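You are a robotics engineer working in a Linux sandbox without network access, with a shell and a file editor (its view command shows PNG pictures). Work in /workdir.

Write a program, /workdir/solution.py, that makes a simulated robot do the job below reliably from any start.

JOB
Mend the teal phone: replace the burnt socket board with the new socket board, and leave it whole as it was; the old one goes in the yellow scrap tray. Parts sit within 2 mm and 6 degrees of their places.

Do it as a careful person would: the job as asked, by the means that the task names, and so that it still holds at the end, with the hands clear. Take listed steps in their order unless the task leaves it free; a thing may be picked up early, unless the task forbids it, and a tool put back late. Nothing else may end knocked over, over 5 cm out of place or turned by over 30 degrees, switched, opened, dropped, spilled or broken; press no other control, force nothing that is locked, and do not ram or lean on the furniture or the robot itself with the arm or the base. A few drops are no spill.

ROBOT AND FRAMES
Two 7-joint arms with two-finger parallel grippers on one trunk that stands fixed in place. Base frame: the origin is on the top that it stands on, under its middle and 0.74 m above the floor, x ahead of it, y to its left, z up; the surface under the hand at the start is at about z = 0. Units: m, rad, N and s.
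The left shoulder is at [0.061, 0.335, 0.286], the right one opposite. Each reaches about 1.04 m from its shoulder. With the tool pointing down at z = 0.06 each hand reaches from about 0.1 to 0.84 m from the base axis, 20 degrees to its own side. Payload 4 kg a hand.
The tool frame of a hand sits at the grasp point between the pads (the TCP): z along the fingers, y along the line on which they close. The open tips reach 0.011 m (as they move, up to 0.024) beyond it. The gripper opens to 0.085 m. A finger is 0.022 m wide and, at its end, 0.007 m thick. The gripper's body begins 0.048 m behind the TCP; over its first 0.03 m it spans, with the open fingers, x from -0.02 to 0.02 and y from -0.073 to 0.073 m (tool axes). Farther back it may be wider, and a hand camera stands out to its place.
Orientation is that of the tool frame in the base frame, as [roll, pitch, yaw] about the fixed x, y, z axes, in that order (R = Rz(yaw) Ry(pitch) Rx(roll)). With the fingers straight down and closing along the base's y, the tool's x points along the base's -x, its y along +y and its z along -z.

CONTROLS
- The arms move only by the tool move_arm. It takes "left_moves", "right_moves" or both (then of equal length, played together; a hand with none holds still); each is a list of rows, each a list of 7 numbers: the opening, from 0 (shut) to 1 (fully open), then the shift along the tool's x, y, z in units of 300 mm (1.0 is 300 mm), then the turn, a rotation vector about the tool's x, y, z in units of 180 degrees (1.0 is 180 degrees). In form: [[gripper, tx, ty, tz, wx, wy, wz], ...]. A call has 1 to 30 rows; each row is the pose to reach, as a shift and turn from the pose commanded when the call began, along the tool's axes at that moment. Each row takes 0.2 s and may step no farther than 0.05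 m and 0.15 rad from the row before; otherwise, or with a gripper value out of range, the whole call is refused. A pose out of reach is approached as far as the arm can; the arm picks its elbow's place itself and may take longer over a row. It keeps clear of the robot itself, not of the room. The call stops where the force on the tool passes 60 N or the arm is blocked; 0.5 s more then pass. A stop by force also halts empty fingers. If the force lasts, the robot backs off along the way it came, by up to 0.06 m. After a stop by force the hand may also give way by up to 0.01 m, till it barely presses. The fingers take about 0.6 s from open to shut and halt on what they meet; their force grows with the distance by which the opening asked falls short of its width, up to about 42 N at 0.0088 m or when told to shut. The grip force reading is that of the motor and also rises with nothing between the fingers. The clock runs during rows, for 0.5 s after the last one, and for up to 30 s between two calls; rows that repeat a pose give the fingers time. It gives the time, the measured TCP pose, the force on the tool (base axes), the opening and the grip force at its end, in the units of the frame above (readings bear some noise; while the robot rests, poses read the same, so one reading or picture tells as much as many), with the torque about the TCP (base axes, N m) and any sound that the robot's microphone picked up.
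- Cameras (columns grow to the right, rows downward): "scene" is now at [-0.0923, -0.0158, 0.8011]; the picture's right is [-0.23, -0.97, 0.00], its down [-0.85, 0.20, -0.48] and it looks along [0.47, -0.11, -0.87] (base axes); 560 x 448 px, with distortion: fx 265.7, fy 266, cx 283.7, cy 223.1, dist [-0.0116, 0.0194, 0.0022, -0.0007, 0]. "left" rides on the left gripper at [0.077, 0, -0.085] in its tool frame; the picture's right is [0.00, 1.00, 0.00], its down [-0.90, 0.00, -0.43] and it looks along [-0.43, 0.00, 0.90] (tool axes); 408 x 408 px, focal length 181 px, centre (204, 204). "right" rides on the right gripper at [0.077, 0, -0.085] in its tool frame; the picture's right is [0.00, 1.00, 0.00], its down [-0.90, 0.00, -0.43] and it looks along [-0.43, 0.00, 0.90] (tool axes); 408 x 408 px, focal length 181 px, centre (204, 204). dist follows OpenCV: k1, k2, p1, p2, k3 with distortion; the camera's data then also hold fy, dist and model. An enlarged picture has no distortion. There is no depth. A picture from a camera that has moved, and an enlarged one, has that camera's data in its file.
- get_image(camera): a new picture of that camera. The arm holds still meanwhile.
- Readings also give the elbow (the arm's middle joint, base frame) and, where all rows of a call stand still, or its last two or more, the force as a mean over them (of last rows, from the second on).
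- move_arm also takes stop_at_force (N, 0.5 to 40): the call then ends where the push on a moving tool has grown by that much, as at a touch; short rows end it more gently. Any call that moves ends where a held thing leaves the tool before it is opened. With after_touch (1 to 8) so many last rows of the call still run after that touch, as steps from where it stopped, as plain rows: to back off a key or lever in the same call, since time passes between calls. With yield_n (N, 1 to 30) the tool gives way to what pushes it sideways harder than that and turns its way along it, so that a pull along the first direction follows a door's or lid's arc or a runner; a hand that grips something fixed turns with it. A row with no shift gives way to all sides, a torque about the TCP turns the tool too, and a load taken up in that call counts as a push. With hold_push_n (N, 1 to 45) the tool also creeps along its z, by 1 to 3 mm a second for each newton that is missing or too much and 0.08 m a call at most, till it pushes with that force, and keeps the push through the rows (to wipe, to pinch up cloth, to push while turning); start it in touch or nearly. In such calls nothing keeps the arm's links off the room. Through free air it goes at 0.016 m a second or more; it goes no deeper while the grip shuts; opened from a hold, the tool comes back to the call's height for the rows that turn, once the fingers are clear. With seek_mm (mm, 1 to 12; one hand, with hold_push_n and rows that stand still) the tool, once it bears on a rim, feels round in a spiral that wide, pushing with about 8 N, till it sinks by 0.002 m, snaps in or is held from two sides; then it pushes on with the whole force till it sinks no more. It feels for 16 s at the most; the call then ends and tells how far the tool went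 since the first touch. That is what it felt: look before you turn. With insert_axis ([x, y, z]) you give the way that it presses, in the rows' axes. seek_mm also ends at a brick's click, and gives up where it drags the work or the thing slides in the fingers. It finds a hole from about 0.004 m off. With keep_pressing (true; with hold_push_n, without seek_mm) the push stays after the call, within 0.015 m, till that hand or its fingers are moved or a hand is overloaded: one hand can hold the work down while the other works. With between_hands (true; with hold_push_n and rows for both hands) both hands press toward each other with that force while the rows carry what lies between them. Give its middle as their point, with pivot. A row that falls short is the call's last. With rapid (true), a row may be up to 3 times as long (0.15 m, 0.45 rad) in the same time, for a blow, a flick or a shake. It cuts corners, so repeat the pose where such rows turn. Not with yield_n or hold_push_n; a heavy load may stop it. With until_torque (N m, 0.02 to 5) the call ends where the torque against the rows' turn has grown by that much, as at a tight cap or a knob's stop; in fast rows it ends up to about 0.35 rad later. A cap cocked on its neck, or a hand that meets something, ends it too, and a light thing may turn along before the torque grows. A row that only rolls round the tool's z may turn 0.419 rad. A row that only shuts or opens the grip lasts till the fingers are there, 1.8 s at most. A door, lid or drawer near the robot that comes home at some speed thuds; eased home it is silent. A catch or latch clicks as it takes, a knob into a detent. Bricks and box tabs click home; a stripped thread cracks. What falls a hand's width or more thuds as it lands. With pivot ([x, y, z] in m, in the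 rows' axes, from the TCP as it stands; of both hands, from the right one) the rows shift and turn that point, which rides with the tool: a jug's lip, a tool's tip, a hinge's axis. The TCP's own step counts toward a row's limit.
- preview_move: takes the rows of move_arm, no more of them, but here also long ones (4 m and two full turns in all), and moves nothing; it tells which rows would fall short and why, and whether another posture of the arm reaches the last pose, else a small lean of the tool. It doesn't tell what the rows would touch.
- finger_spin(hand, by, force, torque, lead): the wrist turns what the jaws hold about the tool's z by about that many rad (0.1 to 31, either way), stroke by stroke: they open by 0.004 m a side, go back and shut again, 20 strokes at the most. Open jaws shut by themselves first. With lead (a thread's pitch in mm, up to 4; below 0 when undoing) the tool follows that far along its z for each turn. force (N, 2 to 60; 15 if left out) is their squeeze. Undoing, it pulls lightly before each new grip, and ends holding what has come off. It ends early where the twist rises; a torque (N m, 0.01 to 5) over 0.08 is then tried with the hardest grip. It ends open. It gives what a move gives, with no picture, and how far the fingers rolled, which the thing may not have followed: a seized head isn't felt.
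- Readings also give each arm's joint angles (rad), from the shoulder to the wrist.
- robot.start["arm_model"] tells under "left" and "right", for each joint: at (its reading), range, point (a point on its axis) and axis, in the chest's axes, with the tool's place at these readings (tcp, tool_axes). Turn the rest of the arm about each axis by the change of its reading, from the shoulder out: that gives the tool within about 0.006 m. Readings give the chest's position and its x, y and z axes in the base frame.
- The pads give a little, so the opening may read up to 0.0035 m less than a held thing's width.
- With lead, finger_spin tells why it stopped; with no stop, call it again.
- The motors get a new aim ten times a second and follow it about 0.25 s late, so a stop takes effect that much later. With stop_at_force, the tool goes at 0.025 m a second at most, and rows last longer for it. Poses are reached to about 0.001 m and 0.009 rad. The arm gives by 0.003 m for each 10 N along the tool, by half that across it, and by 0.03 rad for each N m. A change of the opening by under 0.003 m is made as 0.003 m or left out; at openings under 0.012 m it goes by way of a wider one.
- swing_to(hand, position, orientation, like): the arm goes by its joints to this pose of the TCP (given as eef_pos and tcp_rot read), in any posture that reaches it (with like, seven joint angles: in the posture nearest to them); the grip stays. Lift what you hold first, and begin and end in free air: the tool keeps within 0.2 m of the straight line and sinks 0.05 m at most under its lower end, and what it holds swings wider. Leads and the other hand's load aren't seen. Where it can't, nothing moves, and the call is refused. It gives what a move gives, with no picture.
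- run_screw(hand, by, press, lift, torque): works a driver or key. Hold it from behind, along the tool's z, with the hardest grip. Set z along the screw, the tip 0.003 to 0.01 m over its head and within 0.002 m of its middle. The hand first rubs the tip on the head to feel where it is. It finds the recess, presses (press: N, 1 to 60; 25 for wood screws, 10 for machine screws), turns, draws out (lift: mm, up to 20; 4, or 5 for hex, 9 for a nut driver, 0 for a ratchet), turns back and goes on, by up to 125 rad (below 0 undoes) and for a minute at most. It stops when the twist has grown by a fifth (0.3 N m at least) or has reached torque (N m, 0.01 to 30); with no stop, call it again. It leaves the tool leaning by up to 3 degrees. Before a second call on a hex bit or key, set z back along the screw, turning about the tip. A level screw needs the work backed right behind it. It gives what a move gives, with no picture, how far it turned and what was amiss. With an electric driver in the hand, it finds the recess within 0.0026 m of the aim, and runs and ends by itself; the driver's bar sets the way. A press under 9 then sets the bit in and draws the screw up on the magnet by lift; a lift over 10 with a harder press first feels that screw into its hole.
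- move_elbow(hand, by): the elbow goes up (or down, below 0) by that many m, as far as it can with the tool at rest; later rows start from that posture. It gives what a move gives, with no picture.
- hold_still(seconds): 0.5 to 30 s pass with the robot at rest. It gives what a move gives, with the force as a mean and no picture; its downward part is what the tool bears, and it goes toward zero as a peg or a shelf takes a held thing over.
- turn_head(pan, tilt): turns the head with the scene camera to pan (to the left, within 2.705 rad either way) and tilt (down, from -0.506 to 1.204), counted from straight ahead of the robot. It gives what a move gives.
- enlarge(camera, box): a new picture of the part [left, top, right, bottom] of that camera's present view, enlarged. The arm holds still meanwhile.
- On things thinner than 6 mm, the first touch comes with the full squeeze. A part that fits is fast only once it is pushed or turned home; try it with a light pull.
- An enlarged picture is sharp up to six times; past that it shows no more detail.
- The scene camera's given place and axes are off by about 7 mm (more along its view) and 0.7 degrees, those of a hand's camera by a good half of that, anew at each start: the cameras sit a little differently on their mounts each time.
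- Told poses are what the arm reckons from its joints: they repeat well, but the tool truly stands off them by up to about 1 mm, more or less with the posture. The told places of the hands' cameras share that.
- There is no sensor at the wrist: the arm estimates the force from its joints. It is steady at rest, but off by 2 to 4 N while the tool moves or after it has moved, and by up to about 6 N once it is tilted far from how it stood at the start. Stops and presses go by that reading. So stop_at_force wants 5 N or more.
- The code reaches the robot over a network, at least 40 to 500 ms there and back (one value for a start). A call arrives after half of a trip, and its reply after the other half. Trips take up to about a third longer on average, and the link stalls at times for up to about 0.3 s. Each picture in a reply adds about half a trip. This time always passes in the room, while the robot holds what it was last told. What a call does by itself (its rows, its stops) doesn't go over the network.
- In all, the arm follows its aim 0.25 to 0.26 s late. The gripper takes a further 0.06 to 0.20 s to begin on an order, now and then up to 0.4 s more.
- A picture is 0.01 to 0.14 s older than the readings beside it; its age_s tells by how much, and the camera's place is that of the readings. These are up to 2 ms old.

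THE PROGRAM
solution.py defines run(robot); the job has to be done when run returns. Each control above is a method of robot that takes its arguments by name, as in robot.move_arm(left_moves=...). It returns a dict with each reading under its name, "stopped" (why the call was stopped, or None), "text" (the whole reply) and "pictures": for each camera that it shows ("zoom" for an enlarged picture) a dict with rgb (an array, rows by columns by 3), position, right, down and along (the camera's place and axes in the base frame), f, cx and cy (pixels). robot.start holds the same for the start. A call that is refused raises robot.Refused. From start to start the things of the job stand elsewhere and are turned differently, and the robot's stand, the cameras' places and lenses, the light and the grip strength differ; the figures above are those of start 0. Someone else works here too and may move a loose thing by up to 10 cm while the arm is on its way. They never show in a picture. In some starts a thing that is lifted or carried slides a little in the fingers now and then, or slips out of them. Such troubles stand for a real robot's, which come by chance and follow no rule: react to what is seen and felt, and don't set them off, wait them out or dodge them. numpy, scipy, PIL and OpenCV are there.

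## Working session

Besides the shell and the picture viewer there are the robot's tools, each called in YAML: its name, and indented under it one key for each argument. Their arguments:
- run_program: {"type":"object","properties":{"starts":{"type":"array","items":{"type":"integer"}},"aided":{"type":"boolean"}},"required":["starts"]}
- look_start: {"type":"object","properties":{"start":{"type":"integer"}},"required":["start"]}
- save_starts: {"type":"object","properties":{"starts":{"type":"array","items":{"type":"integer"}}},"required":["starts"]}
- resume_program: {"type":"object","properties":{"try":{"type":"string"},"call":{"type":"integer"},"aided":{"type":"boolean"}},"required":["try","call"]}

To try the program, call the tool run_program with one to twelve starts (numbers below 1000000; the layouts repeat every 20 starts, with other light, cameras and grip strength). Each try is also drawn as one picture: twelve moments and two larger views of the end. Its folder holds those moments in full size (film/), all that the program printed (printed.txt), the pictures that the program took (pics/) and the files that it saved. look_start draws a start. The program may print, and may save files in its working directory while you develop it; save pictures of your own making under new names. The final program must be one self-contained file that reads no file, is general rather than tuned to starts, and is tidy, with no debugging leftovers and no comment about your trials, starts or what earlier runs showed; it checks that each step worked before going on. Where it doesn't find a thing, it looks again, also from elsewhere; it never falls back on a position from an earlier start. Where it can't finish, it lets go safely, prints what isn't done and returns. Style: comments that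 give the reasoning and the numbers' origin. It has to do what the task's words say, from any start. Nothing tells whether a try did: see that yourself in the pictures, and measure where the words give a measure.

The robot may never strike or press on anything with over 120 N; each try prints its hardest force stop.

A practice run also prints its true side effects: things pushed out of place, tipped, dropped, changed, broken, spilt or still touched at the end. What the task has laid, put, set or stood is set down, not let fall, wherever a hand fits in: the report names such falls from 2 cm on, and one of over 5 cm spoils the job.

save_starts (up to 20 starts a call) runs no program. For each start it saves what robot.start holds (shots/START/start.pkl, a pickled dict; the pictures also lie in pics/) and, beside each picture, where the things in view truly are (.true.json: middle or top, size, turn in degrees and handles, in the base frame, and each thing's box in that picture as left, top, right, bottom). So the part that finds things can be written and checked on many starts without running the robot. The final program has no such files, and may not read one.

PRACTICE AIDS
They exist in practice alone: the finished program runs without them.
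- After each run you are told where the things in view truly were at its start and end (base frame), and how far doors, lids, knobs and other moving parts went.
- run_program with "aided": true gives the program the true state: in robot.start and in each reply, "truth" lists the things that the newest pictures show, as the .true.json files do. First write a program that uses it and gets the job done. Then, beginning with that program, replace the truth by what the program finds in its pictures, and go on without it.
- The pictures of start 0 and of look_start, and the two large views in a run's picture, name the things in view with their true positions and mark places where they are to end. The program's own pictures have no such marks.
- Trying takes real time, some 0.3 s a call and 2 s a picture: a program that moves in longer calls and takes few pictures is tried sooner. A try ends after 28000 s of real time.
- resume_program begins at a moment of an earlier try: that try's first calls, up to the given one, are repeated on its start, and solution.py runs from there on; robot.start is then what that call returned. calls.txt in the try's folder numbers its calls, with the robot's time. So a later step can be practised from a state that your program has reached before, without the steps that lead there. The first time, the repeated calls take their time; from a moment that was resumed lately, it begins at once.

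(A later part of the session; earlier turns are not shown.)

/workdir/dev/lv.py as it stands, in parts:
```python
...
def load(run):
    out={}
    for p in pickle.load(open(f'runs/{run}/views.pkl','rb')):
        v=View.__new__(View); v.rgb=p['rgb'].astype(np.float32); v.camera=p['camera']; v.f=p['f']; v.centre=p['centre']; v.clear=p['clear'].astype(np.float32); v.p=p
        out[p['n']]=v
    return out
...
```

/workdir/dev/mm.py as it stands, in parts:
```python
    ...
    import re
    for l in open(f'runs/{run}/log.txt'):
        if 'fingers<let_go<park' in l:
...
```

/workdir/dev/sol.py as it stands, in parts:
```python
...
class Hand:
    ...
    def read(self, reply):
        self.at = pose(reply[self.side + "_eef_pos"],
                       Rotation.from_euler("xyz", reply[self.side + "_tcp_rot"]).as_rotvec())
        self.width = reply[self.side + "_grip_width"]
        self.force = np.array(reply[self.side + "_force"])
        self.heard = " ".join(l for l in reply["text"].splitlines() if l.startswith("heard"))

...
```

```bash
cd /workdir && cat > dev/ev.sh <<'E'
#!/bin/bash
# ev.sh run [from-pattern] : events
grep -n '!!!!\|====\|RECOG' runs/$1/log.txt | grep -v BRING | sed 's/np.float64//g; s/  */ /g' | cut -c1-${W:-150}
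E
chmod +x dev/ev.sh; for s in 1 3 8 10; do echo "== $s"; dev/ev.sh 028_start$s | head -22; done
```

```text
== 1
85:==== DROP phone back at [ 0.27 -0.04 0.07] [280.1 -65. 65.5] [([0.273, -0.083, 0.02], -89.0, 36)]
86:!!!! the phone back slipped out of the fingers
108: RECOG phone back 0 [273.48 -85.72 23.12 36.57 0.15 0.96]
109: RECOG phone back 0 [273.48 -85.72 23.12 36.57 0.15 0.96]
121:!!!! WIPE phone back [273.76 -85.78 22.92 36.18 -0.01 0.92] start [273.72 -44.87] way [ 0.04 -40. ] 0.0371309521876711
146: RECOG phone back 0 [272.65 -96.69 20.26 28.71 -0.06 0.03]
158:!!!! WIPE phone back [273.06 -96.66 20.39 28.51 -0.03 0.04] start [273.05 -82.87] way [ 0.02 -20. ] 0.0
185: RECOG phone back 0 [272.96 -96.5 20.11 28.42 -0.14 -0.03]
197:!!!! WIPE phone back [272.86 -96.71 20.67 28.49 -0.04 -0.07] start [272.85 -82.87] way [ 0.02 -20. ] 0.0
224: RECOG phone back 0 [273. -96.76 20.36 28.62 -0.13 -0.08]
236:!!!! WIPE phone back [273.11 -96.86 20.48 28.47 -0.09 -0.08] start [273.09 -82.87] way [ 0.02 -20. ] 0.0
263: RECOG phone back 0 [273.2 -96.7 20.18 28.43 -0.16 -0.08]
275:!!!! WIPE phone back [273.17 -96.76 20.24 28.41 -0.08 -0.13] start [273.15 -82.87] way [ 0.02 -20. ] 0.0
302: RECOG phone back 0 [272.96 -96.98 20.04 28.4 -0.21 -0.08]
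377:==== DROP loudspeaker at [ 0.23 -0.04 0.07] [202.1 -39.8 65.5] [([0.155, -0.042, 0.003], -88.0, 180)]
378:!!!! the loudspeaker slipped out of the fingers
393: RECOG loudspeaker 0 None
438: RECOG loudspeaker 1 [155.72 -42.23 5.69 -0.22 1.38 2.08]
482:==== DROP burnt board at [ 0.22 -0.04 0.07] [220. -45.3 65.7] [([0.174, -0.043, 0.002], -87.0, 175)]
483:!!!! the burnt board slipped out of the fingers
501: RECOG burnt board 1 [217.65 -39.39 -5.87 1.12 3.72 179.2 ]
513:!!!! WIPE burnt board [218.63 -40.2 1.61 7.03 0.32 179.82] start [182.58 -40.28] way [-20. -0.05] 0.0
== 3
85:==== DROP phone back at [ 0.27 -0.04 0.07] [ 291.8 -130. 65.8] [([0.293, -0.13, 0.004], -89.0, 0)]
86:!!!! the phone back slipped out of the fingers
107: RECOG phone back 0 [ 292.33 -130.27 7.67 -0.91 1.13 1.62]
108: RECOG phone back 0 [ 292.33 -130.27 7.67 -0.91 1.13 1.62]
152:==== DROP loudspeaker at [ 0.15 -0.04 0.07] [151.9 -35.8 50.3] [([0.15, -0.036, 0.003], -91.0, 0)]
153:!!!! the loudspeaker slipped out of the fingers
169: RECOG loudspeaker 0 [148.77 -35.69 6.46 0.31 -0.16 -0.52]
213:==== DROP burnt board at [ 0.22 -0.04 0.07] [211.9 -56.7 66.3] [([0.201, -0.095, 0.008], -89.0, 18)]
214:!!!! the burnt board slipped out of the fingers
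232: RECOG burnt board 1 [215.94 -40.61 -6.77 -1.42 3.44 179.48]
245:!!!! WIPE burnt board [ 216.69 -40.63 2.67 -0. 0. -179.86] start [182.77 -40.68] way [-20. -0.03] 0.0
263:!!!! WIPE burnt board [218.26 -40.83 2.66 0. 0. 179.66] start [182.77 -40.87] way [-20. -0.03] 0.0
281:!!!! WIPE burnt board [218. -40.56 2.66 0. -0. 179.91] start [182.77 -40.61] way [-20. -0.03] 0.0
299:!!!! WIPE burnt board [ 218. -40.7 2.68 0. 0. -179.93] start [182.77 -40.75] way [-20. -0.03] 0.0
317:!!!! WIPE burnt board [ 217.94 -40.7 2.67 -0. 0. -179.78] start [182.77 -40.75] way [-20. -0.03] 0.0
336:!!!! the fingers didn't get down to the burnt board
350:!!!! WIPE burnt board [216.47 -40.68 2.64 0. -0. 179.79] start [182.77 -40.73] way [-20. -0.03] 0.0
368:!!!! WIPE burnt board [218.24 -40.79 2.64 0. 0. 179.89] start [182.77 -40.84] way [-20. -0.03] 0.0
386:!!!! WIPE burnt board [ 218.07 -40.65 2.66 -0. 0. -180. ] start [182.77 -40.7 ] way [-20. -0.03] 0.0
404:!!!! WIPE burnt board [217.89 -40.71 2.65 0. 0. 179.83] start [182.77 -40.76] way [-20. -0.03] 0.0
422:!!!! WIPE burnt board [ 218.02 -40.75 2.66 -0. 0. -179.8 ] start [182.77 -40.8 ] way [-20. -0.03] 0.0
441:!!!! the fingers didn't get down to the burnt board
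== 8
85:==== DROP phone back at [ 0.32 -0.09 0.07] [ 323.9 -148.4 65.8] [([0.322, -0.156, 0.009], -92.0, 10)]
86:!!!! the phone back slipped out of the fingers
108: RECOG phone back 0 [ 322.04 -156.59 12.33 9.13 0.77 -1.86]
109: RECOG phone back 0 [ 322.04 -156.59 12.33 9.13 0.77 -1.86]
121:!!!! WIPE phone back [ 322.66 -156.16 12.62 9.44 0.69 -1.84] start [ 322.66 -132.68] way [ 0. -20.] 0.0
170:==== DROP loudspeaker at [ 0.28 -0.09 0.07] [260.4 -51.7 66. ] [([0.251, -0.032, 0.009], -72.0, 14)]
171:!!!! the loudspeaker slipped out of the fingers
199: RECOG loudspeaker 0 [250.64 -31.34 11.73 -13.78 2.22 17.65]
200: RECOG loudspeaker 0 [250.64 -31.34 11.73 -13.78 2.22 17.65]
212:!!!! WIPE loudspeaker [251.07 -31.27 11.68 -13.93 2.46 17.59] start [251.08 -47.1 ] way [-0.01 20. ] 0.0
230:!!!! WIPE loudspeaker [253.05 -18.09 5.72 -0.01 0. 25.72] start [253.07 -47.1 ] way [-0.01 20. ] 0.0
279:==== DROP burnt board at [ 0.27 -0.09 0.07] [235.8 -93.4 66. ] [([0.222, -0.095, 0.002], -70.0, 180)]
280:!!!! the burnt board slipped out of the fingers
298: RECOG burnt board 1 [267.74 -90.14 -6.04 -1.08 0.69 179.68]
311:!!!! WIPE burnt board [267.09 -90.11 2.83 0. 0. 179.93] start [232.8 -90.1] way [-20. 0.] 0.0
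329:!!!! WIPE burnt board [268.68 -89.99 2.87 -0. 0. 179.82] start [232.8 -89.99] way [-20. 0.] 0.0
347:!!!! WIPE burnt board [ 268.36 -90.17 2.86 0. -0. -179.91] start [232.8 -90.16] way [-20. 0.] 0.0
365:!!!! WIPE burnt board [268.44 -89.87 2.84 -0. 0. 179.87] start [232.8 -89.86] way [-20. 0.] 0.0
383:!!!! WIPE burnt board [268.22 -89.94 2.84 -0. 0. 179.97] start [232.8 -89.94] way [-20. 0.] 0.0
401:!!!! the fingers didn't get down to the burnt board
415:!!!! WIPE burnt board [266.98 -90.11 2.86 -0. 0. 179.88] start [232.8 -90.1] way [-20. 0.] 0.0
433:!!!! WIPE burnt board [268.6 -89.91 2.84 -0. 0. 179.89] start [232.8 -89.91] way [-20. 0.] 0.0
== 10
85:==== DROP phone back at [ 0.33 -0.04 0.07] [324.6 -58.6 66.1] [([0.323, -0.082, 0.02], -89.0, 36)]
86:!!!! the phone back slipped out of the fingers
108: RECOG phone back 0 [323.91 -84.33 22.37 36.41 -0.75 1. ]
109: RECOG phone back 0 [323.91 -84.33 22.37 36.41 -0.75 1. ]
121:!!!! WIPE phone back [323.66 -84.31 22.72 36.29 -0.64 0.88] start [323.6 -45.04] way [ 0.07 -40. ] 0.036692919927279556
146: RECOG phone back 0 [324.2 -96.9 19.94 28.73 -0.82 0.32]
158:!!!! WIPE phone back [324.09 -96.91 20.27 28.68 -0.69 0.25] start [324.07 -83.04] way [ 0.03 -20. ] 0.0
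185: RECOG phone back 0 [324.23 -96.62 19.8 28.67 -0.94 0.3 ]
197:!!!! WIPE phone back [324.2 -96.96 20.29 28.69 -0.73 0.21] start [324.18 -83.04] way [ 0.03 -20. ] 0.0
224: RECOG phone back 0 [324.27 -96.66 19.64 28.75 -0.91 0.29]
236:!!!! WIPE phone back [324.18 -96.79 20.22 28.7 -0.72 0.21] start [324.15 -83.04] way [ 0.03 -20. ] 0.0
263: RECOG phone back 0 [324.15 -96.79 19.96 28.68 -0.87 0.26]
275:!!!! WIPE phone back [324.03 -96.8 20.05 28.68 -0.71 0.25] start [324. -83.04] way [ 0.03 -20. ] 0.0
302: RECOG phone back 0 [324. -96.7 20.1 28.73 -0.87 0.3 ]
375:==== DROP loudspeaker at [ 0.28 -0.04 0.05] [284. -40.2 61.4] [([0.282, -0.04, 0.031], -91.0, 0)]
376:!!!! the loudspeaker slipped out of the fingers
391: RECOG loudspeaker 0 [282.43 -40. 34.69 -0.71 -0.29 -0.94]
467:==== DROP burnt board at [ 0.27 -0.04 0.07] [197.6 1.5 66. ] [([0.22, -0.022, 0.014], -15.0, 142)]
468:!!!! the burnt board slipped out of the fingers
502: RECOG burnt board 1 [266.73 -40.56 -6.07 7.94 2.98 178.88]
503: RECOG burnt board 1 [266.73 -40.56 -6.07 7.94 2.98 178.88]
515:!!!! WIPE burnt board [268.56 -41.06 1.08 8.1 1.61 179.17] start [232.9 -41.07] way [-20. -0.01] 0.0
```

```bash
cd /workdir && export PYTHONPATH=dev:$PYTHONPATH; cat > dev/pd.py <<'E'
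"""pd.py out run... : first recognise view after each drop"""
import sys,pickle,cv2,re,numpy as np
ims=[];S=int(sys.argv[2]);cols=1320//S
for run in sys.argv[3:]:
    P={p['n']:p for p in pickle.load(open(f'runs/{run}/views.pkl','rb'))}
    L=open(f'runs/{run}/log.txt').read().split('\n')
    for i,l in enumerate(L):
        if 'slipped out' in l:
            for m in L[i:]:
                if ' PIC ' in m:
                    n=int(m.split()[0]); im=cv2.resize(np.clip(P[n]['rgb']*1.25,0,255).astype(np.uint8),(S,S),interpolation=cv2.INTER_AREA)[...,::-1].copy()
                    cv2.putText(im,f"{run[9:]}/{n} {l[9:16]}",(4,14),0,0.45,(0,255,255),1); ims.append(im); break
while len(ims)%cols: ims.append(np.zeros_like(ims[0]))
cv2.imwrite(sys.argv[1],np.vstack([np.hstack(ims[i:i+cols]) for i in range(0,len(ims),cols)]))
E
python3 dev/pd.py /tmp/a.png 220 028_start{1,2,3,4,8,10}; dev/ev.sh 028_start2 | cut -c1-130
```

```text
85:==== DROP phone back at [ 0.33 -0.14 0.07] [ 325. -114.1 65.9] [([0.314, -0.089, 0.018], -88.0, 31)]
86:!!!! the phone back slipped out of the fingers
108: RECOG phone back 0 [313.9 -86.46 21.01 -31.32 -0.83 2.54]
109: RECOG phone back 0 [313.9 -86.46 21.01 -31.32 -0.83 2.54]
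121:!!!! WIPE phone back [313.93 -86.65 20.83 -31.04 -0.97 2.48] start [ 314.03 -134.91] way [-0.08 40. ] 0.036339626544352834
136:!!!! WIPE phone back [314.47 -83.17 20.06 -28.14 -0.25 0.55] start [314.5 -96.91] way [-0.04 20. ] 0.0
163: RECOG phone back 0 [314.49 -83.12 20.43 -29.09 0.13 0.6 ]
175:!!!! WIPE phone back [314.52 -82.84 20.29 -28.54 -0.25 0.46] start [314.55 -96.91] way [-0.04 20. ] 0.0
202: RECOG phone back 0 [314.96 -82.94 20.27 -29.13 0.02 0.56]
214:!!!! WIPE phone back [315.23 -82.97 20.1 -28.55 -0.25 0.48] start [315.26 -96.91] way [-0.04 20. ] 0.0
241: RECOG phone back 0 [315.59 -82.85 20.49 -29.34 0.04 0.57]
253:!!!! WIPE phone back [316. -82.85 20.32 -28.61 -0.26 0.47] start [316.03 -96.91] way [-0.04 20. ] 0.0
333:==== DROP loudspeaker at [ 0.28 -0.14 0.07] [240.2 -52.6 65.4] [([0.246, -0.057, 0.011], -89.0, 159)]
334:!!!! the loudspeaker slipped out of the fingers
362: RECOG loudspeaker 1 [244.16 -55.91 14.21 -10.87 -24.01 2.22]
363: RECOG loudspeaker 1 [244.16 -55.91 14.21 -10.87 -24.01 2.22]
375:!!!! WIPE loudspeaker [245.33 -56.35 13.19 -7.37 -20.95 2.65] start [271.75 -64.95] way [-19.02 6.19] 0.0
454:==== DROP burnt board at [ 0.27 -0.14 0.07] [ 312. -221.6 66.3] [([0.312, -0.222, 0.002], -87.0, 0)]
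455:!!!! the burnt board slipped out of the fingers
487: RECOG burnt board 0 [ 312.71 -221.94 4.32 0.6 1.61 3.13]
488: RECOG burnt board 0 [ 312.71 -221.94 4.32 0.6 1.61 3.13]
586:==== DROP new board at [ 0.27 -0.14 0.05] [ 273.1 -139.8 52.1] [([0.273, -0.14, 0.03], -91.0, 0)]
630:==== DROP loudspeaker at [0.21 0. 0.07] [214.4 -1.1 67.8] [([0.213, -0.001, 0.003], -90.0, 180)]
631:!!!! the loudspeaker slipped out of the fingers
644: RECOG loudspeaker 1 [213.05 -1.03 5.42 0.14 0.6 -0.16]
670:!!!! the loudspeaker slipped out of the fingers
684: RECOG loudspeaker 1 None
725: RECOG loudspeaker 1 [298.42 118.22 15.62 0.98 8.09 -84.87]
736:!!!! WIPE loudspeaker [299.78 120.64 18.27 -0.99 13.94 -83.95] start [274.09 140.78] way [ 15.74 -12.34] 0.0
752:!!!! WIPE loudspeaker [310.72 113.57 8.49 -4.21 7.88 -85.04] start [279.5 121.62] way [19.37 -4.99] 0.0
769:!!!! WIPE loudspeaker [312.97 114.44 6.22 0. -0. -85.21] start [312.97 114.44] way [-46.96 -17.18] 0.0
786:!!!! WIPE loudspeaker [275.23 101.38 6.17 0. -0. -85.92] start [275.23 101.38] way [-46.83 -17.52] 0.0
803:!!!! WIPE loudspeaker [243.21 89.55 6.13 0. 0. -86.13] start [243.21 89.55] way [-47.48 -15.67] 0.0
844:!!!! TURN OVER
856:!!!! TURN OVER
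869:!!!! WIPE loudspeaker [421.8 36.79 6.26 0. 0. -89.66] start [421.8 36.79] way [ 0.2 -14.79] 0.0
896: RECOG loudspeaker 0 None
937: RECOG loudspeaker 0 None
962: RECOG loudspeaker 0 None
1003: RECOG loudspeaker 0 None
1060: RECOG loudspeaker 0 [443.98 -40.46 6.4 0.34 0.11 -91.37]
1154: RECOG phone back 0 [293.37 -17.43 8.23 -1.33 0.28 0.12]
1184:==== DROP phone back at [ 0.29 -0.02 0.07] [307.9 -73.1 65.8] [([0.301, -0.058, 0.008], -83.0, 7)]
1185:!!!! the phone back slipped out of the fingers
1196: RECOG phone back 0 [301.88 -57.22 12.23 -7.87 1. 6.59]
1207:!!!! WIPE phone back [301.79 -56.95 11.84 -7.13 0.87 6.76] start [301.88 -96.51] way [-0.05 20. ] 0.0
1224:!!!! WIPE phone back [299.8 -52.7 7.74 -0.01 0.03 7.07] start [299.8 -52.7] way [ 0.2 16.7] 0.0
```

View /tmp/a.png

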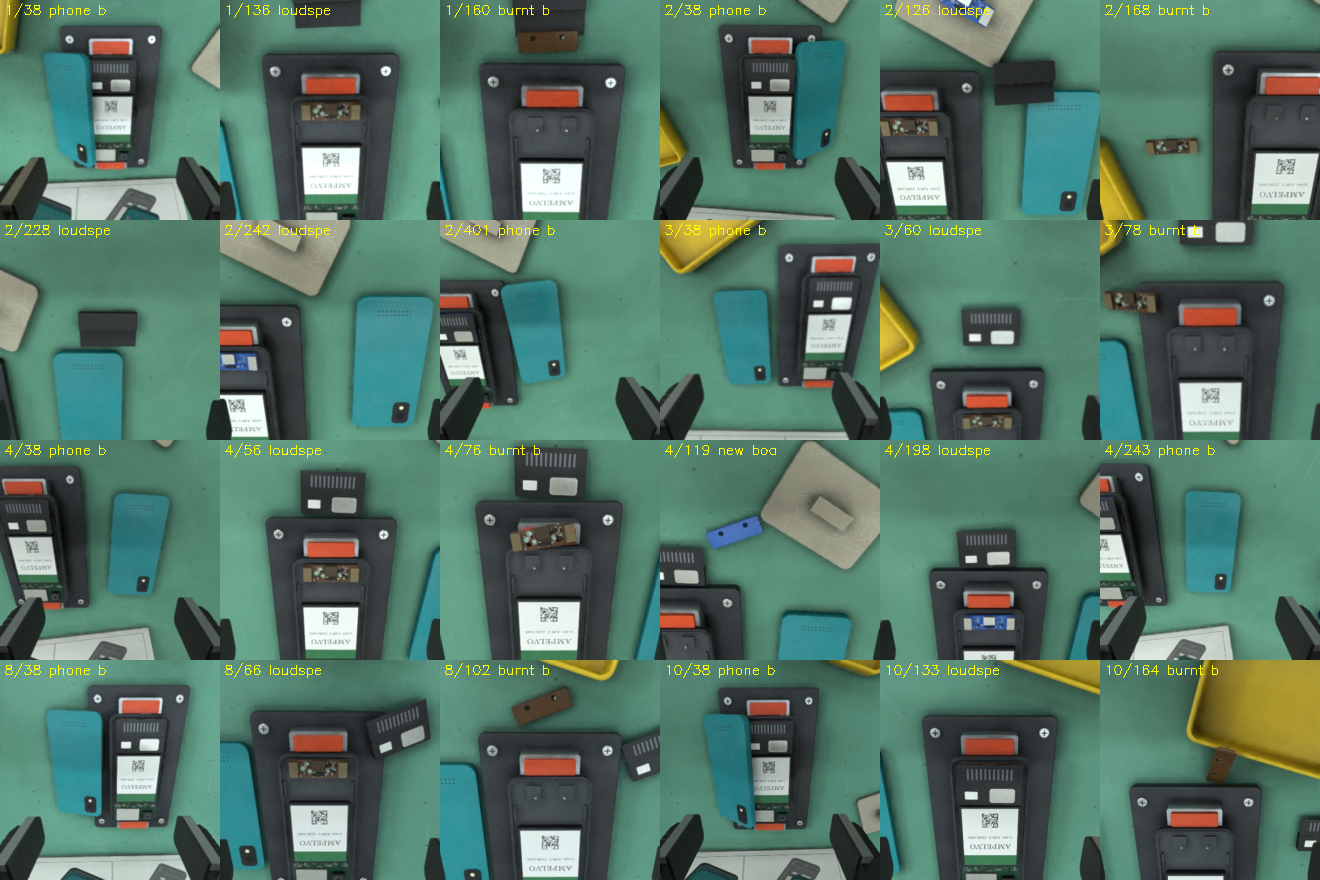

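```bash
cd /workdir; ls; ls dev; ls runs | tail -30; wc -l dev/sol.py
```

```text
dev
pics
runs
shots
solution.py
start0
c1.py
core.py
dbg.py
ds.py
e_drop.py
e_flip.py
e_meet.py
ev.sh
hook.py
ik.py
ik2.py
k2.py
kin.py
lib.py
lv.py
mm.py
mont.py
o1.py
pd.py
pv.py
r1.py
r2.py
r3.py
shapes.py
show.sh
sol.py
sol_v1.py
sol_v2.py
sol_v3.py
t1.py
t10.py
t2.py
t3.py
t4.py
t5.py
t6.py
t7.py
t8.py
t9.py
v0.py
v1.py
v2.py
v3.py
v4.py
v5.py
v6.py
v7.py
v8.py
xp.py
021_start6
021_start8
022_start6
023_start20
023_start21
023_start22
023_start23
024_start24
024_start25
024_start26
024_start27
024_start28
024_start29
024_start30
024_start31
024_start32
024_start33
024_start34
024_start35
025_start0
025_start5
026_start5
027_start2
027_start5
028_start1
028_start10
028_start2
028_start3
028_start4
028_start8
1247 dev/sol.py
```

```bash
cd /workdir; sed -n 1,430p dev/sol.py
```

```text
"""Replaces the burnt socket board of the teal phone.

The right arm does the work, in the order of the leaflet: back off, loudspeaker
out, burnt board into the tray, new board onto its two pins, loudspeaker in,
back on. Every thing is found by laying a model of its edges on pictures of the
hand camera, whose mounting is first measured on the gripper's own fingers.

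A part's frame has its origin in the middle of its top face, z up and x along
the phone, from the socket end to the camera end. The phone's frame is that of
its seated back. Sizes of parts were measured on top views of them.
"""
import copy
import itertools

import cv2
import numpy as np
from scipy.spatial.transform import Rotation

MM = 0.001
DEG = np.pi / 180


class Setback(Exception):
    """A step went wrong, and may be tried again."""


class Stuck(Exception):
    """The job can't go on."""


# ---------------------------------------------------------------- poses

def pose(position=(0, 0, 0), turn=(0, 0, 0)):
    """4 x 4 pose from a position and a rotation vector."""
    T = np.eye(4)
    T[:3, :3] = Rotation.from_rotvec(turn).as_matrix()
    T[:3, 3] = position
    return T


def flat(x, y, z, yaw=0.0):
    return pose((x, y, z), (0, 0, yaw))


def raised(T, by):
    return flat(0, 0, by) @ T


def at_height(T, z):
    return raised(T, z - T[2, 3])


def inverse(T):
    return np.linalg.inv(T)


def carry(T, points):
    return np.asarray(points, float) @ T[:3, :3].T + T[:3, 3]


def turn_of(T):
    return Rotation.from_matrix(T[:3, :3]).as_rotvec()


def yaw_of(T):
    """Taken from y, which a part shares with the tool that grips it."""
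    return np.arctan2(-T[0, 1], T[1, 1])


def tilt_of(T):
    return np.arccos(min(abs(T[2, 2]), 1.0))


def levelled(T):
    return flat(*T[:3, 3], yaw_of(T))


def wrap(angle, period=2 * np.pi):
    return (angle + period / 2) % period - period / 2


def within(A, B, distance, angle):
    D = inverse(A) @ B
    return np.linalg.norm(D[:3, 3]) < distance and np.linalg.norm(turn_of(D)) < angle


# From a level frame to the tool's: fingers down, the camera on the -x side.
DOWN = pose(turn=(0, np.pi, 0))


# ---------------------------------------------------------------- edge models

class Shape:
    """Edge samples of a rigid thing, in its own frame.

    Each sample has a point, the way along the edge, the way out of the surface
    that it bounds, colour weights under which the inside is about 1 brighter
    than the outside, and the height of the wall under it.
    """

    def __init__(self, rows):
        self.rows = np.asarray(rows, float)
        self.point, self.along, self.out, self.colour = (
            self.rows[:, i:i + 3] for i in (0, 3, 6, 9))
        self.wall = self.rows[:, 12]

    def __add__(self, other):
        return joined([self, other])

    def moved(self, T):
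        R = T[:3, :3].T
        return Shape(np.c_[carry(T, self.point), self.along @ R, self.out @ R,
                           self.colour, self.wall])

    def and_mirrored(self):
        return self + self.moved(np.diag([1.0, -1.0, 1.0, 1.0]))


def joined(shapes):
    return Shape(np.vstack([shape.rows for shape in shapes]))


def line(a, b, out, colour, wall=0.0, step=1.0):
    """A straight edge from a to b; lengths in mm."""
    a, b = np.array(a, float), np.array(b, float)
    length = np.linalg.norm(b - a)
    n = max(1, round(length / step))
    return Shape([[*(a + (b - a) * (k + 0.5) / n) * MM, *(b - a) / length, *out,
                   *colour, wall * MM] for k in range(n)])


def rectangle(x, y, z, colour, corner=1.0, wall=0.0, step=1.0):
    """The sides of a level rectangle, short of its rounded corners; in mm."""
    (x0, x1), (y0, y1), c = x, y, corner
    return joined(line(a, b, out, colour, wall, step) for a, b, out in [
        ((x0, y0 + c, z), (x0, y1 - c, z), (-1, 0, 0)),
        ((x1, y0 + c, z), (x1, y1 - c, z), (1, 0, 0)),
        ((x0 + c, y0, z), (x1 - c, y0, z), (0, -1, 0)),
        ((x0 + c, y1, z), (x1 - c, y1, z), (0, 1, 0))])


def disc(x, y, z, radius, colour):
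    angles = np.arange(12) * np.pi / 6
    return Shape([[(x + radius * c) * MM, (y + radius * s) * MM, z * MM,
                   -s, c, 0, c, s, 0, *colour, 0]
                  for c, s in zip(np.cos(angles), np.sin(angles))])


# Pictures are balanced so that the green mat has this colour, whatever the light.
MAT = np.array([80.0, 125.0, 105.0])
# Colour weights, divided by the usual step in grey levels at such an edge.
GREY = np.ones(3) / 3
TEAL = np.array([-1, 0, 1]) / 35
RED = np.array([1, -1, 0]) / 80
BLUE = np.array([-0.7, -0.3, 1]) / 45
BROWN = np.array([1, 0, -1]) / 20
YELLOW = np.array([1, 0, -1]) / 80
NOT_MAT = np.array([0.7, -1, 0]) / 35

# The outline and the camera window, which tells the ends apart.
BACK = (rectangle((-62, 62), (-29, 29), 0, TEAL, corner=10, wall=8, step=2.5)
        + rectangle((33.4, 57.5), (7.5, 22.5), 0, -TEAL, corner=4))
# Black on black, so only its eleven slits and two bright patches count.
SPEAKER = (joined(rectangle((-12.7, -4.7), (y - 0.65, y + 0.65), 0.45, GREY / 25,
                            corner=0.5, step=2.3) for y in range(-15, 16, 3))
           + rectangle((4.25, 10.45), (-17.6, -8.4), 0.45, GREY / 50)
           + rectangle((1.8, 12.9), (0, 18.15), 0.45, GREY / 50, corner=2))
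# The long edges of the blue card, its metal end blocks and its socket.
NEW_BOARD = joined([
    line((-6.8, 6, -2), (-6.8, 18, -2), (-1, 0, 0), BLUE, wall=1),
    line((6.55, 6, -2), (6.55, 13, -2), (1, 0, 0), BLUE),
    line((-4.5, 13.9, 0), (5, 13.9, 0), (0, 1, 0), BLUE, step=0.7),
    line((-6, 4.55, 0), (0, 4.55, 0), (0, 1, 0), -BLUE),
    line((0.7, 0, 0), (0.7, 3.5, 0), (1, 0, 0), GREY / 60)]).and_mirrored()
# The long edges of the brown card and its tarnished end blocks.
BURNT_BOARD = joined([
    line((-6.7, 6, -2), (-6.7, 18, -2), (-1, 0, 0), BROWN, wall=1),
    line((6.55, 6, -2), (6.55, 13, -2), (1, 0, 0), BROWN),
    line((-4.5, 14, 0), (5, 14, 0), (0, -1, 0), GREY / 18),
    line((5.5, 15, 0), (5.5, 19, 0), (1, 0, 0), BROWN),
    line((-4.5, 20, 0), (4.5, 20, 0), (0, 1, 0), BROWN)]).and_mirrored()
# A part that has fallen may show its underside; its frame is then on that face.
SPEAKER_UNDERSIDE = joined([
    line((-15, 0, 0), (-15, 21, 0), (-1, 0, 0), NOT_MAT, wall=6),
    line((-14, 23, 0), (-1, 23, 0), (0, 1, 0), NOT_MAT, wall=6),
    line((2, 23, -4.3), (14, 23, -4.3), (0, 1, 0), NOT_MAT, wall=1.7),
    line((15, 0, -4.3), (15, 21, -4.3), (1, 0, 0), NOT_MAT, wall=1.7)]).and_mirrored()
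NEW_UNDERSIDE = rectangle((-6.7, 6.7), (-20, 20), 0, BLUE, wall=1)
BURNT_UNDERSIDE = rectangle((-6.7, 6.7), (-20, 20), 0, BROWN, wall=1)
BOARD_ON_YELLOW = rectangle((-6.7, 6.3), (-20, 20), -1, -1.5 * YELLOW, wall=2)
TRAY = rectangle((-45, 45), (-55, 55), 0, YELLOW, corner=10, wall=22, step=3)
# The holder's red pad and screws, and the battery's white label.
OPEN_PHONE = (rectangle((-73.9, -62.6), (-16.8, 16.8), -8.3, RED, corner=2)
              + joined([disc(-74.4, 40, -25, 3.6, GREY / 50),
                        line((-23.7, 0, -2), (-23.7, 20, -2), (-1, 0, 0), GREY / 70),
                        line((-22, 21, -2), (9, 21, -2), (0, 1, 0), GREY / 70)]).and_mirrored())


def tip_reach(opening):
    """How far the fingertips stand out past the TCP: they swing on 57.5 mm links."""
    return np.sqrt(0.0575 ** 2 - (opening / 2 - 0.0055) ** 2) - 0.0333


def finger_pads(opening):
    """The pads' outline as the hand camera sees it, in the tool's frame.

    A pad is 22 x 37.4 x 6.6 mm, with corners of 5 mm radius at its tip.
    """
    y, z = opening / 2 / MM + 0.1, tip_reach(opening) / MM
    return joined([
        line((10.3, y + 1, z - 2.4), (10.3, y + 6, z - 2.4), (0, 0, 1), NOT_MAT, step=0.4),
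        line((6, y, z), (-6, y, z), (0, 0, 1), NOT_MAT),
        line((-11, y, z - 6), (-11, y, z - 36), (-1, 0, 0), NOT_MAT, step=1.5),
        line((-11, y + 0.5, z - 37.4), (-11, y + 3, z - 37.4), (-1, 0, 0), NOT_MAT, step=0.25),
        line((11, y + 6.55, z - 5), (11, y + 6.55, z - 8), (0, 1, 0), NOT_MAT, step=0.5),
    ]).and_mirrored()


# ---------------------------------------------------------------- seeing

def told_camera(picture):
    T = np.eye(4)
    T[:3] = np.c_[picture["right"], picture["down"], picture["along"], picture["position"]]
    return T


def sample(image, pixels):
    return cv2.remap(image, pixels.astype(np.float32), None, cv2.INTER_LINEAR)


def fill(image, pixels, value):
    """Paints the convex hull of these pixels."""
    return cv2.fillConvexPoly(image, cv2.convexHull(np.round(pixels).astype(np.int32)), value)


class View:
    """A colour-balanced picture with the pose of the camera that took it."""

    def __init__(self, picture, camera, gain):
        balanced = picture["rgb"].astype(np.float32) * np.float32(gain)
        self.rgb = cv2.GaussianBlur(balanced, (0, 0), 0.7)
        self.camera = camera
        self.f = picture["f"]
        # OpenCV counts from the middle of the first pixel, the camera from its corner.
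        self.centre = np.array([picture["cx"], picture["cy"]]) - 0.5
        self.clear = np.ones(self.rgb.shape[:2], np.float32)

    def project(self, points):
        local = carry(inverse(self.camera), points)
        return self.centre + self.f * local[..., :2] / np.maximum(local[..., 2:], 0.01)

    def without(self, corners):
        """This view, with what lies behind the convex body with these corners as unseen."""
        view = copy.copy(self)
        view.clear = fill(self.clear.copy(), self.project(corners), 0)
        return view

    def from_above(self, image, corner, size, z, cell):
        """A top view of the image for things at height z: rows along x, columns along y."""
        lens = np.array([[self.f, 0, self.centre[0]], [0, self.f, self.centre[1]], [0, 0, 1]])
        plane = np.array([[0, cell, corner[0]], [cell, 0, corner[1]], [0, 0, z], [0, 0, 1]])
        return cv2.warpPerspective(image, lens @ inverse(self.camera)[:3] @ plane,
                                   (int(size[1]), int(size[0])),
                                   flags=cv2.INTER_LINEAR | cv2.WARP_INVERSE_MAP)

    def edges(self, shape, T, reach):
        """Looks across each edge sample of the shape at T, reach metres to either side.

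        Gives the samples' points, pixels and outward normals in the picture, the
        offset in pixels and the height of the best colour step (NaN where it
        is unseen), and the pixels to a metre.
        """
        # A wall that faces the camera has the colour of the top, so its foot is the edge.
        eye = carry(inverse(T), self.camera[:3, 3])
        points = shape.point.copy()
        points[:, 2] -= shape.wall * (((eye - points) * shape.out).sum(1) > 0)
        world, R = carry(T, points), T[:3, :3].T
        pixels = self.project(world)
        along = self.project(world + shape.along @ R * MM) - pixels
        normal = along[:, ::-1] * [1, -1] / np.linalg.norm(along, axis=1, keepdims=True)
        out = self.project(world + shape.out @ R * MM) - pixels
        normal *= np.sign((normal * out).sum(1, keepdims=True))
        scale = self.f / max(carry(inverse(self.camera), world)[:, 2].mean(), 0.01)

        n = int(np.ceil(reach * scale)) + 1
        offsets = np.arange(-n - 2, n + 3)
        across = pixels[:, None] + offsets[None, :, None] * normal[:, None]
        level = (sample(self.rgb, across) * shape.colour[:, None]).sum(2)
        slope, step = level[:, 1:-3] - level[:, 3:-1], level[:, :-4] - level[:, 4:]
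        peak = (slope[:, 1:-1] >= slope[:, :-2]) & (slope[:, 1:-1] >= slope[:, 2:])
        merit = np.minimum(step[:, 1:-1], 1.0) * peak * (1 - 0.5 * (offsets[3:-3] / n) ** 2)
        row, best = np.arange(len(points)), merit.argmax(1) + 1
        a, b, c = (slope[row, best + k] for k in (-1, 0, 1))
        offset = best - n + np.clip(0.5 * (c - a) / np.maximum(2 * b - a - c, 1e-6), -0.5, 0.5)
        height = np.where(merit.max(1) > 0, step[row, best], 0.0)
        seen = sample(self.clear, pixels[:, None] + [[[-3], [3]]] * normal[:, None]).min(1) > 0.99
        return points, pixels, normal, offset, np.where(seen, height, np.nan), scale


def fit(pairs, start, spread, reaches=(2.0, 1.2, 0.8, 0.6)):
    """The pose near start that lays the shapes on the edges in their views.

    pairs holds (view, shape). spread tells how far start may be off along and
    about its axes, in mm and degrees; reaches, in mm, how far each round looks.
    Also gives the share of the samples in sight that then lie on an edge.
    """
    prior = np.diag(1 / np.square(np.multiply(spread, [MM] * 3 + [DEG] * 3)))
    x = np.zeros(6)
    for reach in np.multiply(reaches, MM):
        T = start @ pose(x[:3], x[3:])
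        nudged = [start @ pose(d[:3], d[3:]) for d in x + np.eye(6) * 1e-5]
        slopes, gaps, heights = [], [], []
        for view, shape in pairs:
            points, pixels, normal, offset, height, scale = view.edges(shape, T, reach)
            slopes.append(np.stack([((view.project(carry(N, points)) - pixels) * normal).sum(1)
                                    for N in nudged], 1) / (1e-5 * scale))
            gaps.append(offset / scale)
            heights.append(height)
        J, gap, height = np.vstack(slopes), np.concatenate(gaps), np.concatenate(heights)
        strength = np.clip(np.nan_to_num(height) * 2 - 0.3, 0, 1)
        move = np.zeros(6)
        for cut in np.maximum(np.array([2, 1, 0.7, 0.5, 0.5]) * reach, 0.4 * MM):
            # Tukey's weights. A sample is good to 0.1 mm, but neighbours err alike.
            weight = strength * np.clip(1 - ((gap - J @ move) / cut) ** 2, 0, 1) ** 2
            weighted = J.T * weight / (0.4 * MM) ** 2
            move = np.linalg.solve(weighted @ J + prior, weighted @ gap - prior @ x)
        x += move
    on_edge = (abs(gap - J @ move) < max(0.35 * MM, 0.8 / scale)) & (strength > 0.2)
    share = on_edge.sum() / max(np.isfinite(height).sum(), 0.5 * len(gap))
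    return start @ pose(x[:3], x[3:]), share


def search(view, shape, middle, half, yaws, cell, allowed=None):
    """The level pose, up to half from middle in x and y, that meets the most edges.

    Gives a score from 0 to 1 with it. allowed(x, y) may rule places out.
    """
    thinned = Shape(shape.rows[::max(1, len(shape.rows) // 80)])
    rim = int(np.linalg.norm(thinned.point[:, :2], axis=1).max() / cell) + 2
    nx, ny = np.ceil(2 * np.broadcast_to(half, 2) / cell).astype(int)
    corner = np.asarray(middle[:2]) - half - rim * cell
    size = nx + 2 * rim, ny + 2 * rim
    x, y = (corner[i] + cell * np.arange(size[i]) for i in (0, 1))
    eye, levels, steps = view.camera[:2, 3], {}, {}
    # An edge is blurred over some three pixels.
    aside = max(1.3 * cell, 1.5 * (view.camera[2, 3] - middle[2]) / view.f)

    def step_map(colour, height, wall, way):
        """The colour step at each place, for one of 16 ways out of the shape."""
        if colour not in levels:
            levels[colour] = np.where(view.clear > 0, view.rgb @ np.float32(colour) + 1000, 0)
        out = np.array([np.cos(way * np.pi / 8), np.sin(way * np.pi / 8)])

        def step_at(z):
            inside, outside = (view.from_above(levels[colour], corner + side * aside * out,
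                                               size, z, cell) for side in (-1, 1))
            return np.clip(inside - outside, -1, 1) * (np.minimum(inside, outside) > 990)

        step = step_at(height)
        if wall:
            facing = (eye[0] - x)[:, None] * out[0] + (eye[1] - y) * out[1] > 0
            step = np.where(facing, step_at(height - wall), step)
        return (100 * step).astype(np.int8)

    mask = 1 if allowed is None else allowed(x[rim:rim + nx, None], y[None, rim:rim + ny])
    best = -1.0, None
    for yaw in yaws:
        turned = thinned.moved(flat(0, 0, middle[2], yaw))
        total = np.zeros((nx, ny), np.int16)
        for point, out, colour, wall in zip(turned.point, turned.out, turned.colour, turned.wall):
            key = tuple(colour), point[2], wall, round(np.arctan2(out[1], out[0]) * 8 / np.pi) % 16
            if key not in steps:
                steps[key] = step_map(*key)
            i, j = rim + np.round(point[:2] / cell).astype(int)
            total += steps[key][i:i + nx, j:j + ny]
        total *= mask
        i, j = np.unravel_index(total.argmax(), total.shape)
        score = total[i, j] / (100 * len(thinned.rows))
        if score > best[0]:
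            best = score, flat(x[rim + i], y[rim + j], middle[2], yaw)
    return best


# ---------------------------------------------------------------- the bench

SHOULDERS = {"left": np.array([0.061, 0.335]), "right": np.array([0.061, -0.335])}
# With the fingers straight down, the arm can't fold closer than this to its shoulder.
TOO_CLOSE = 0.255
# The stretch of the bench that the hand camera overlooks: its middle and half its size.
BENCH, BENCH_HALF = np.array([0.27, -0.07]), np.array([0.23, 0.38])


def in_reach(tool):
    """The tool's pose, leant if need be so that the wrist, 0.31 m up it, stays off the shoulder.

    It leans about the closing line, so the pads stay flat on a part, and a
    rounded corner of the tips (6 mm aside, 16 mm past the TCP) takes their place.
    """
    for lean in sorted(np.arange(-30, 31, 3) * DEG, key=abs):
        corner = pose((-6 * MM * np.sign(lean), 0, 16 * MM))
        leant = tool @ pose((0, 0, 16 * MM), (0, lean, 0)) @ inverse(corner)
        if np.linalg.norm(carry(leant, (0, 0, -0.31))[:2] - SHOULDERS["right"]) > TOO_CLOSE:
            return leant
    return tool


def block(x, y, z=(0, 0)):
    """The corners of a box that spans these ranges, given in mm."""
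    return np.array(list(itertools.product(x, y, z))) * MM


def overlap(a, b):
    """Whether two convex bodies with these corners overlap as seen from above."""
    a, b = (cv2.convexHull(np.float32(corners[:, :2] / MM)) for corners in (a, b))
    return cv2.intersectConvexConvex(a, b)[0] > 0


# In the phone's frame: the holder's plate, and the phone between the holder's jaws.
PLATE, CRADLE = block((-86, 86), (-50, 50), (-35, -27)), block((-77, 77), (-29, 29), (-35, -2))
# The gripper's body and its camera, in a level frame at the TCP. They clear the
# things of this job, but not the taller ones on the bench.
GRIPPER = [block((-30, 30), (-75, 75)), block((-100, 0), (-30, 30))]


class Mat:
    """A map of the bare green mat, from a picture taken high above it."""

    CELL = 2 * MM

    def __init__(self, view):
```

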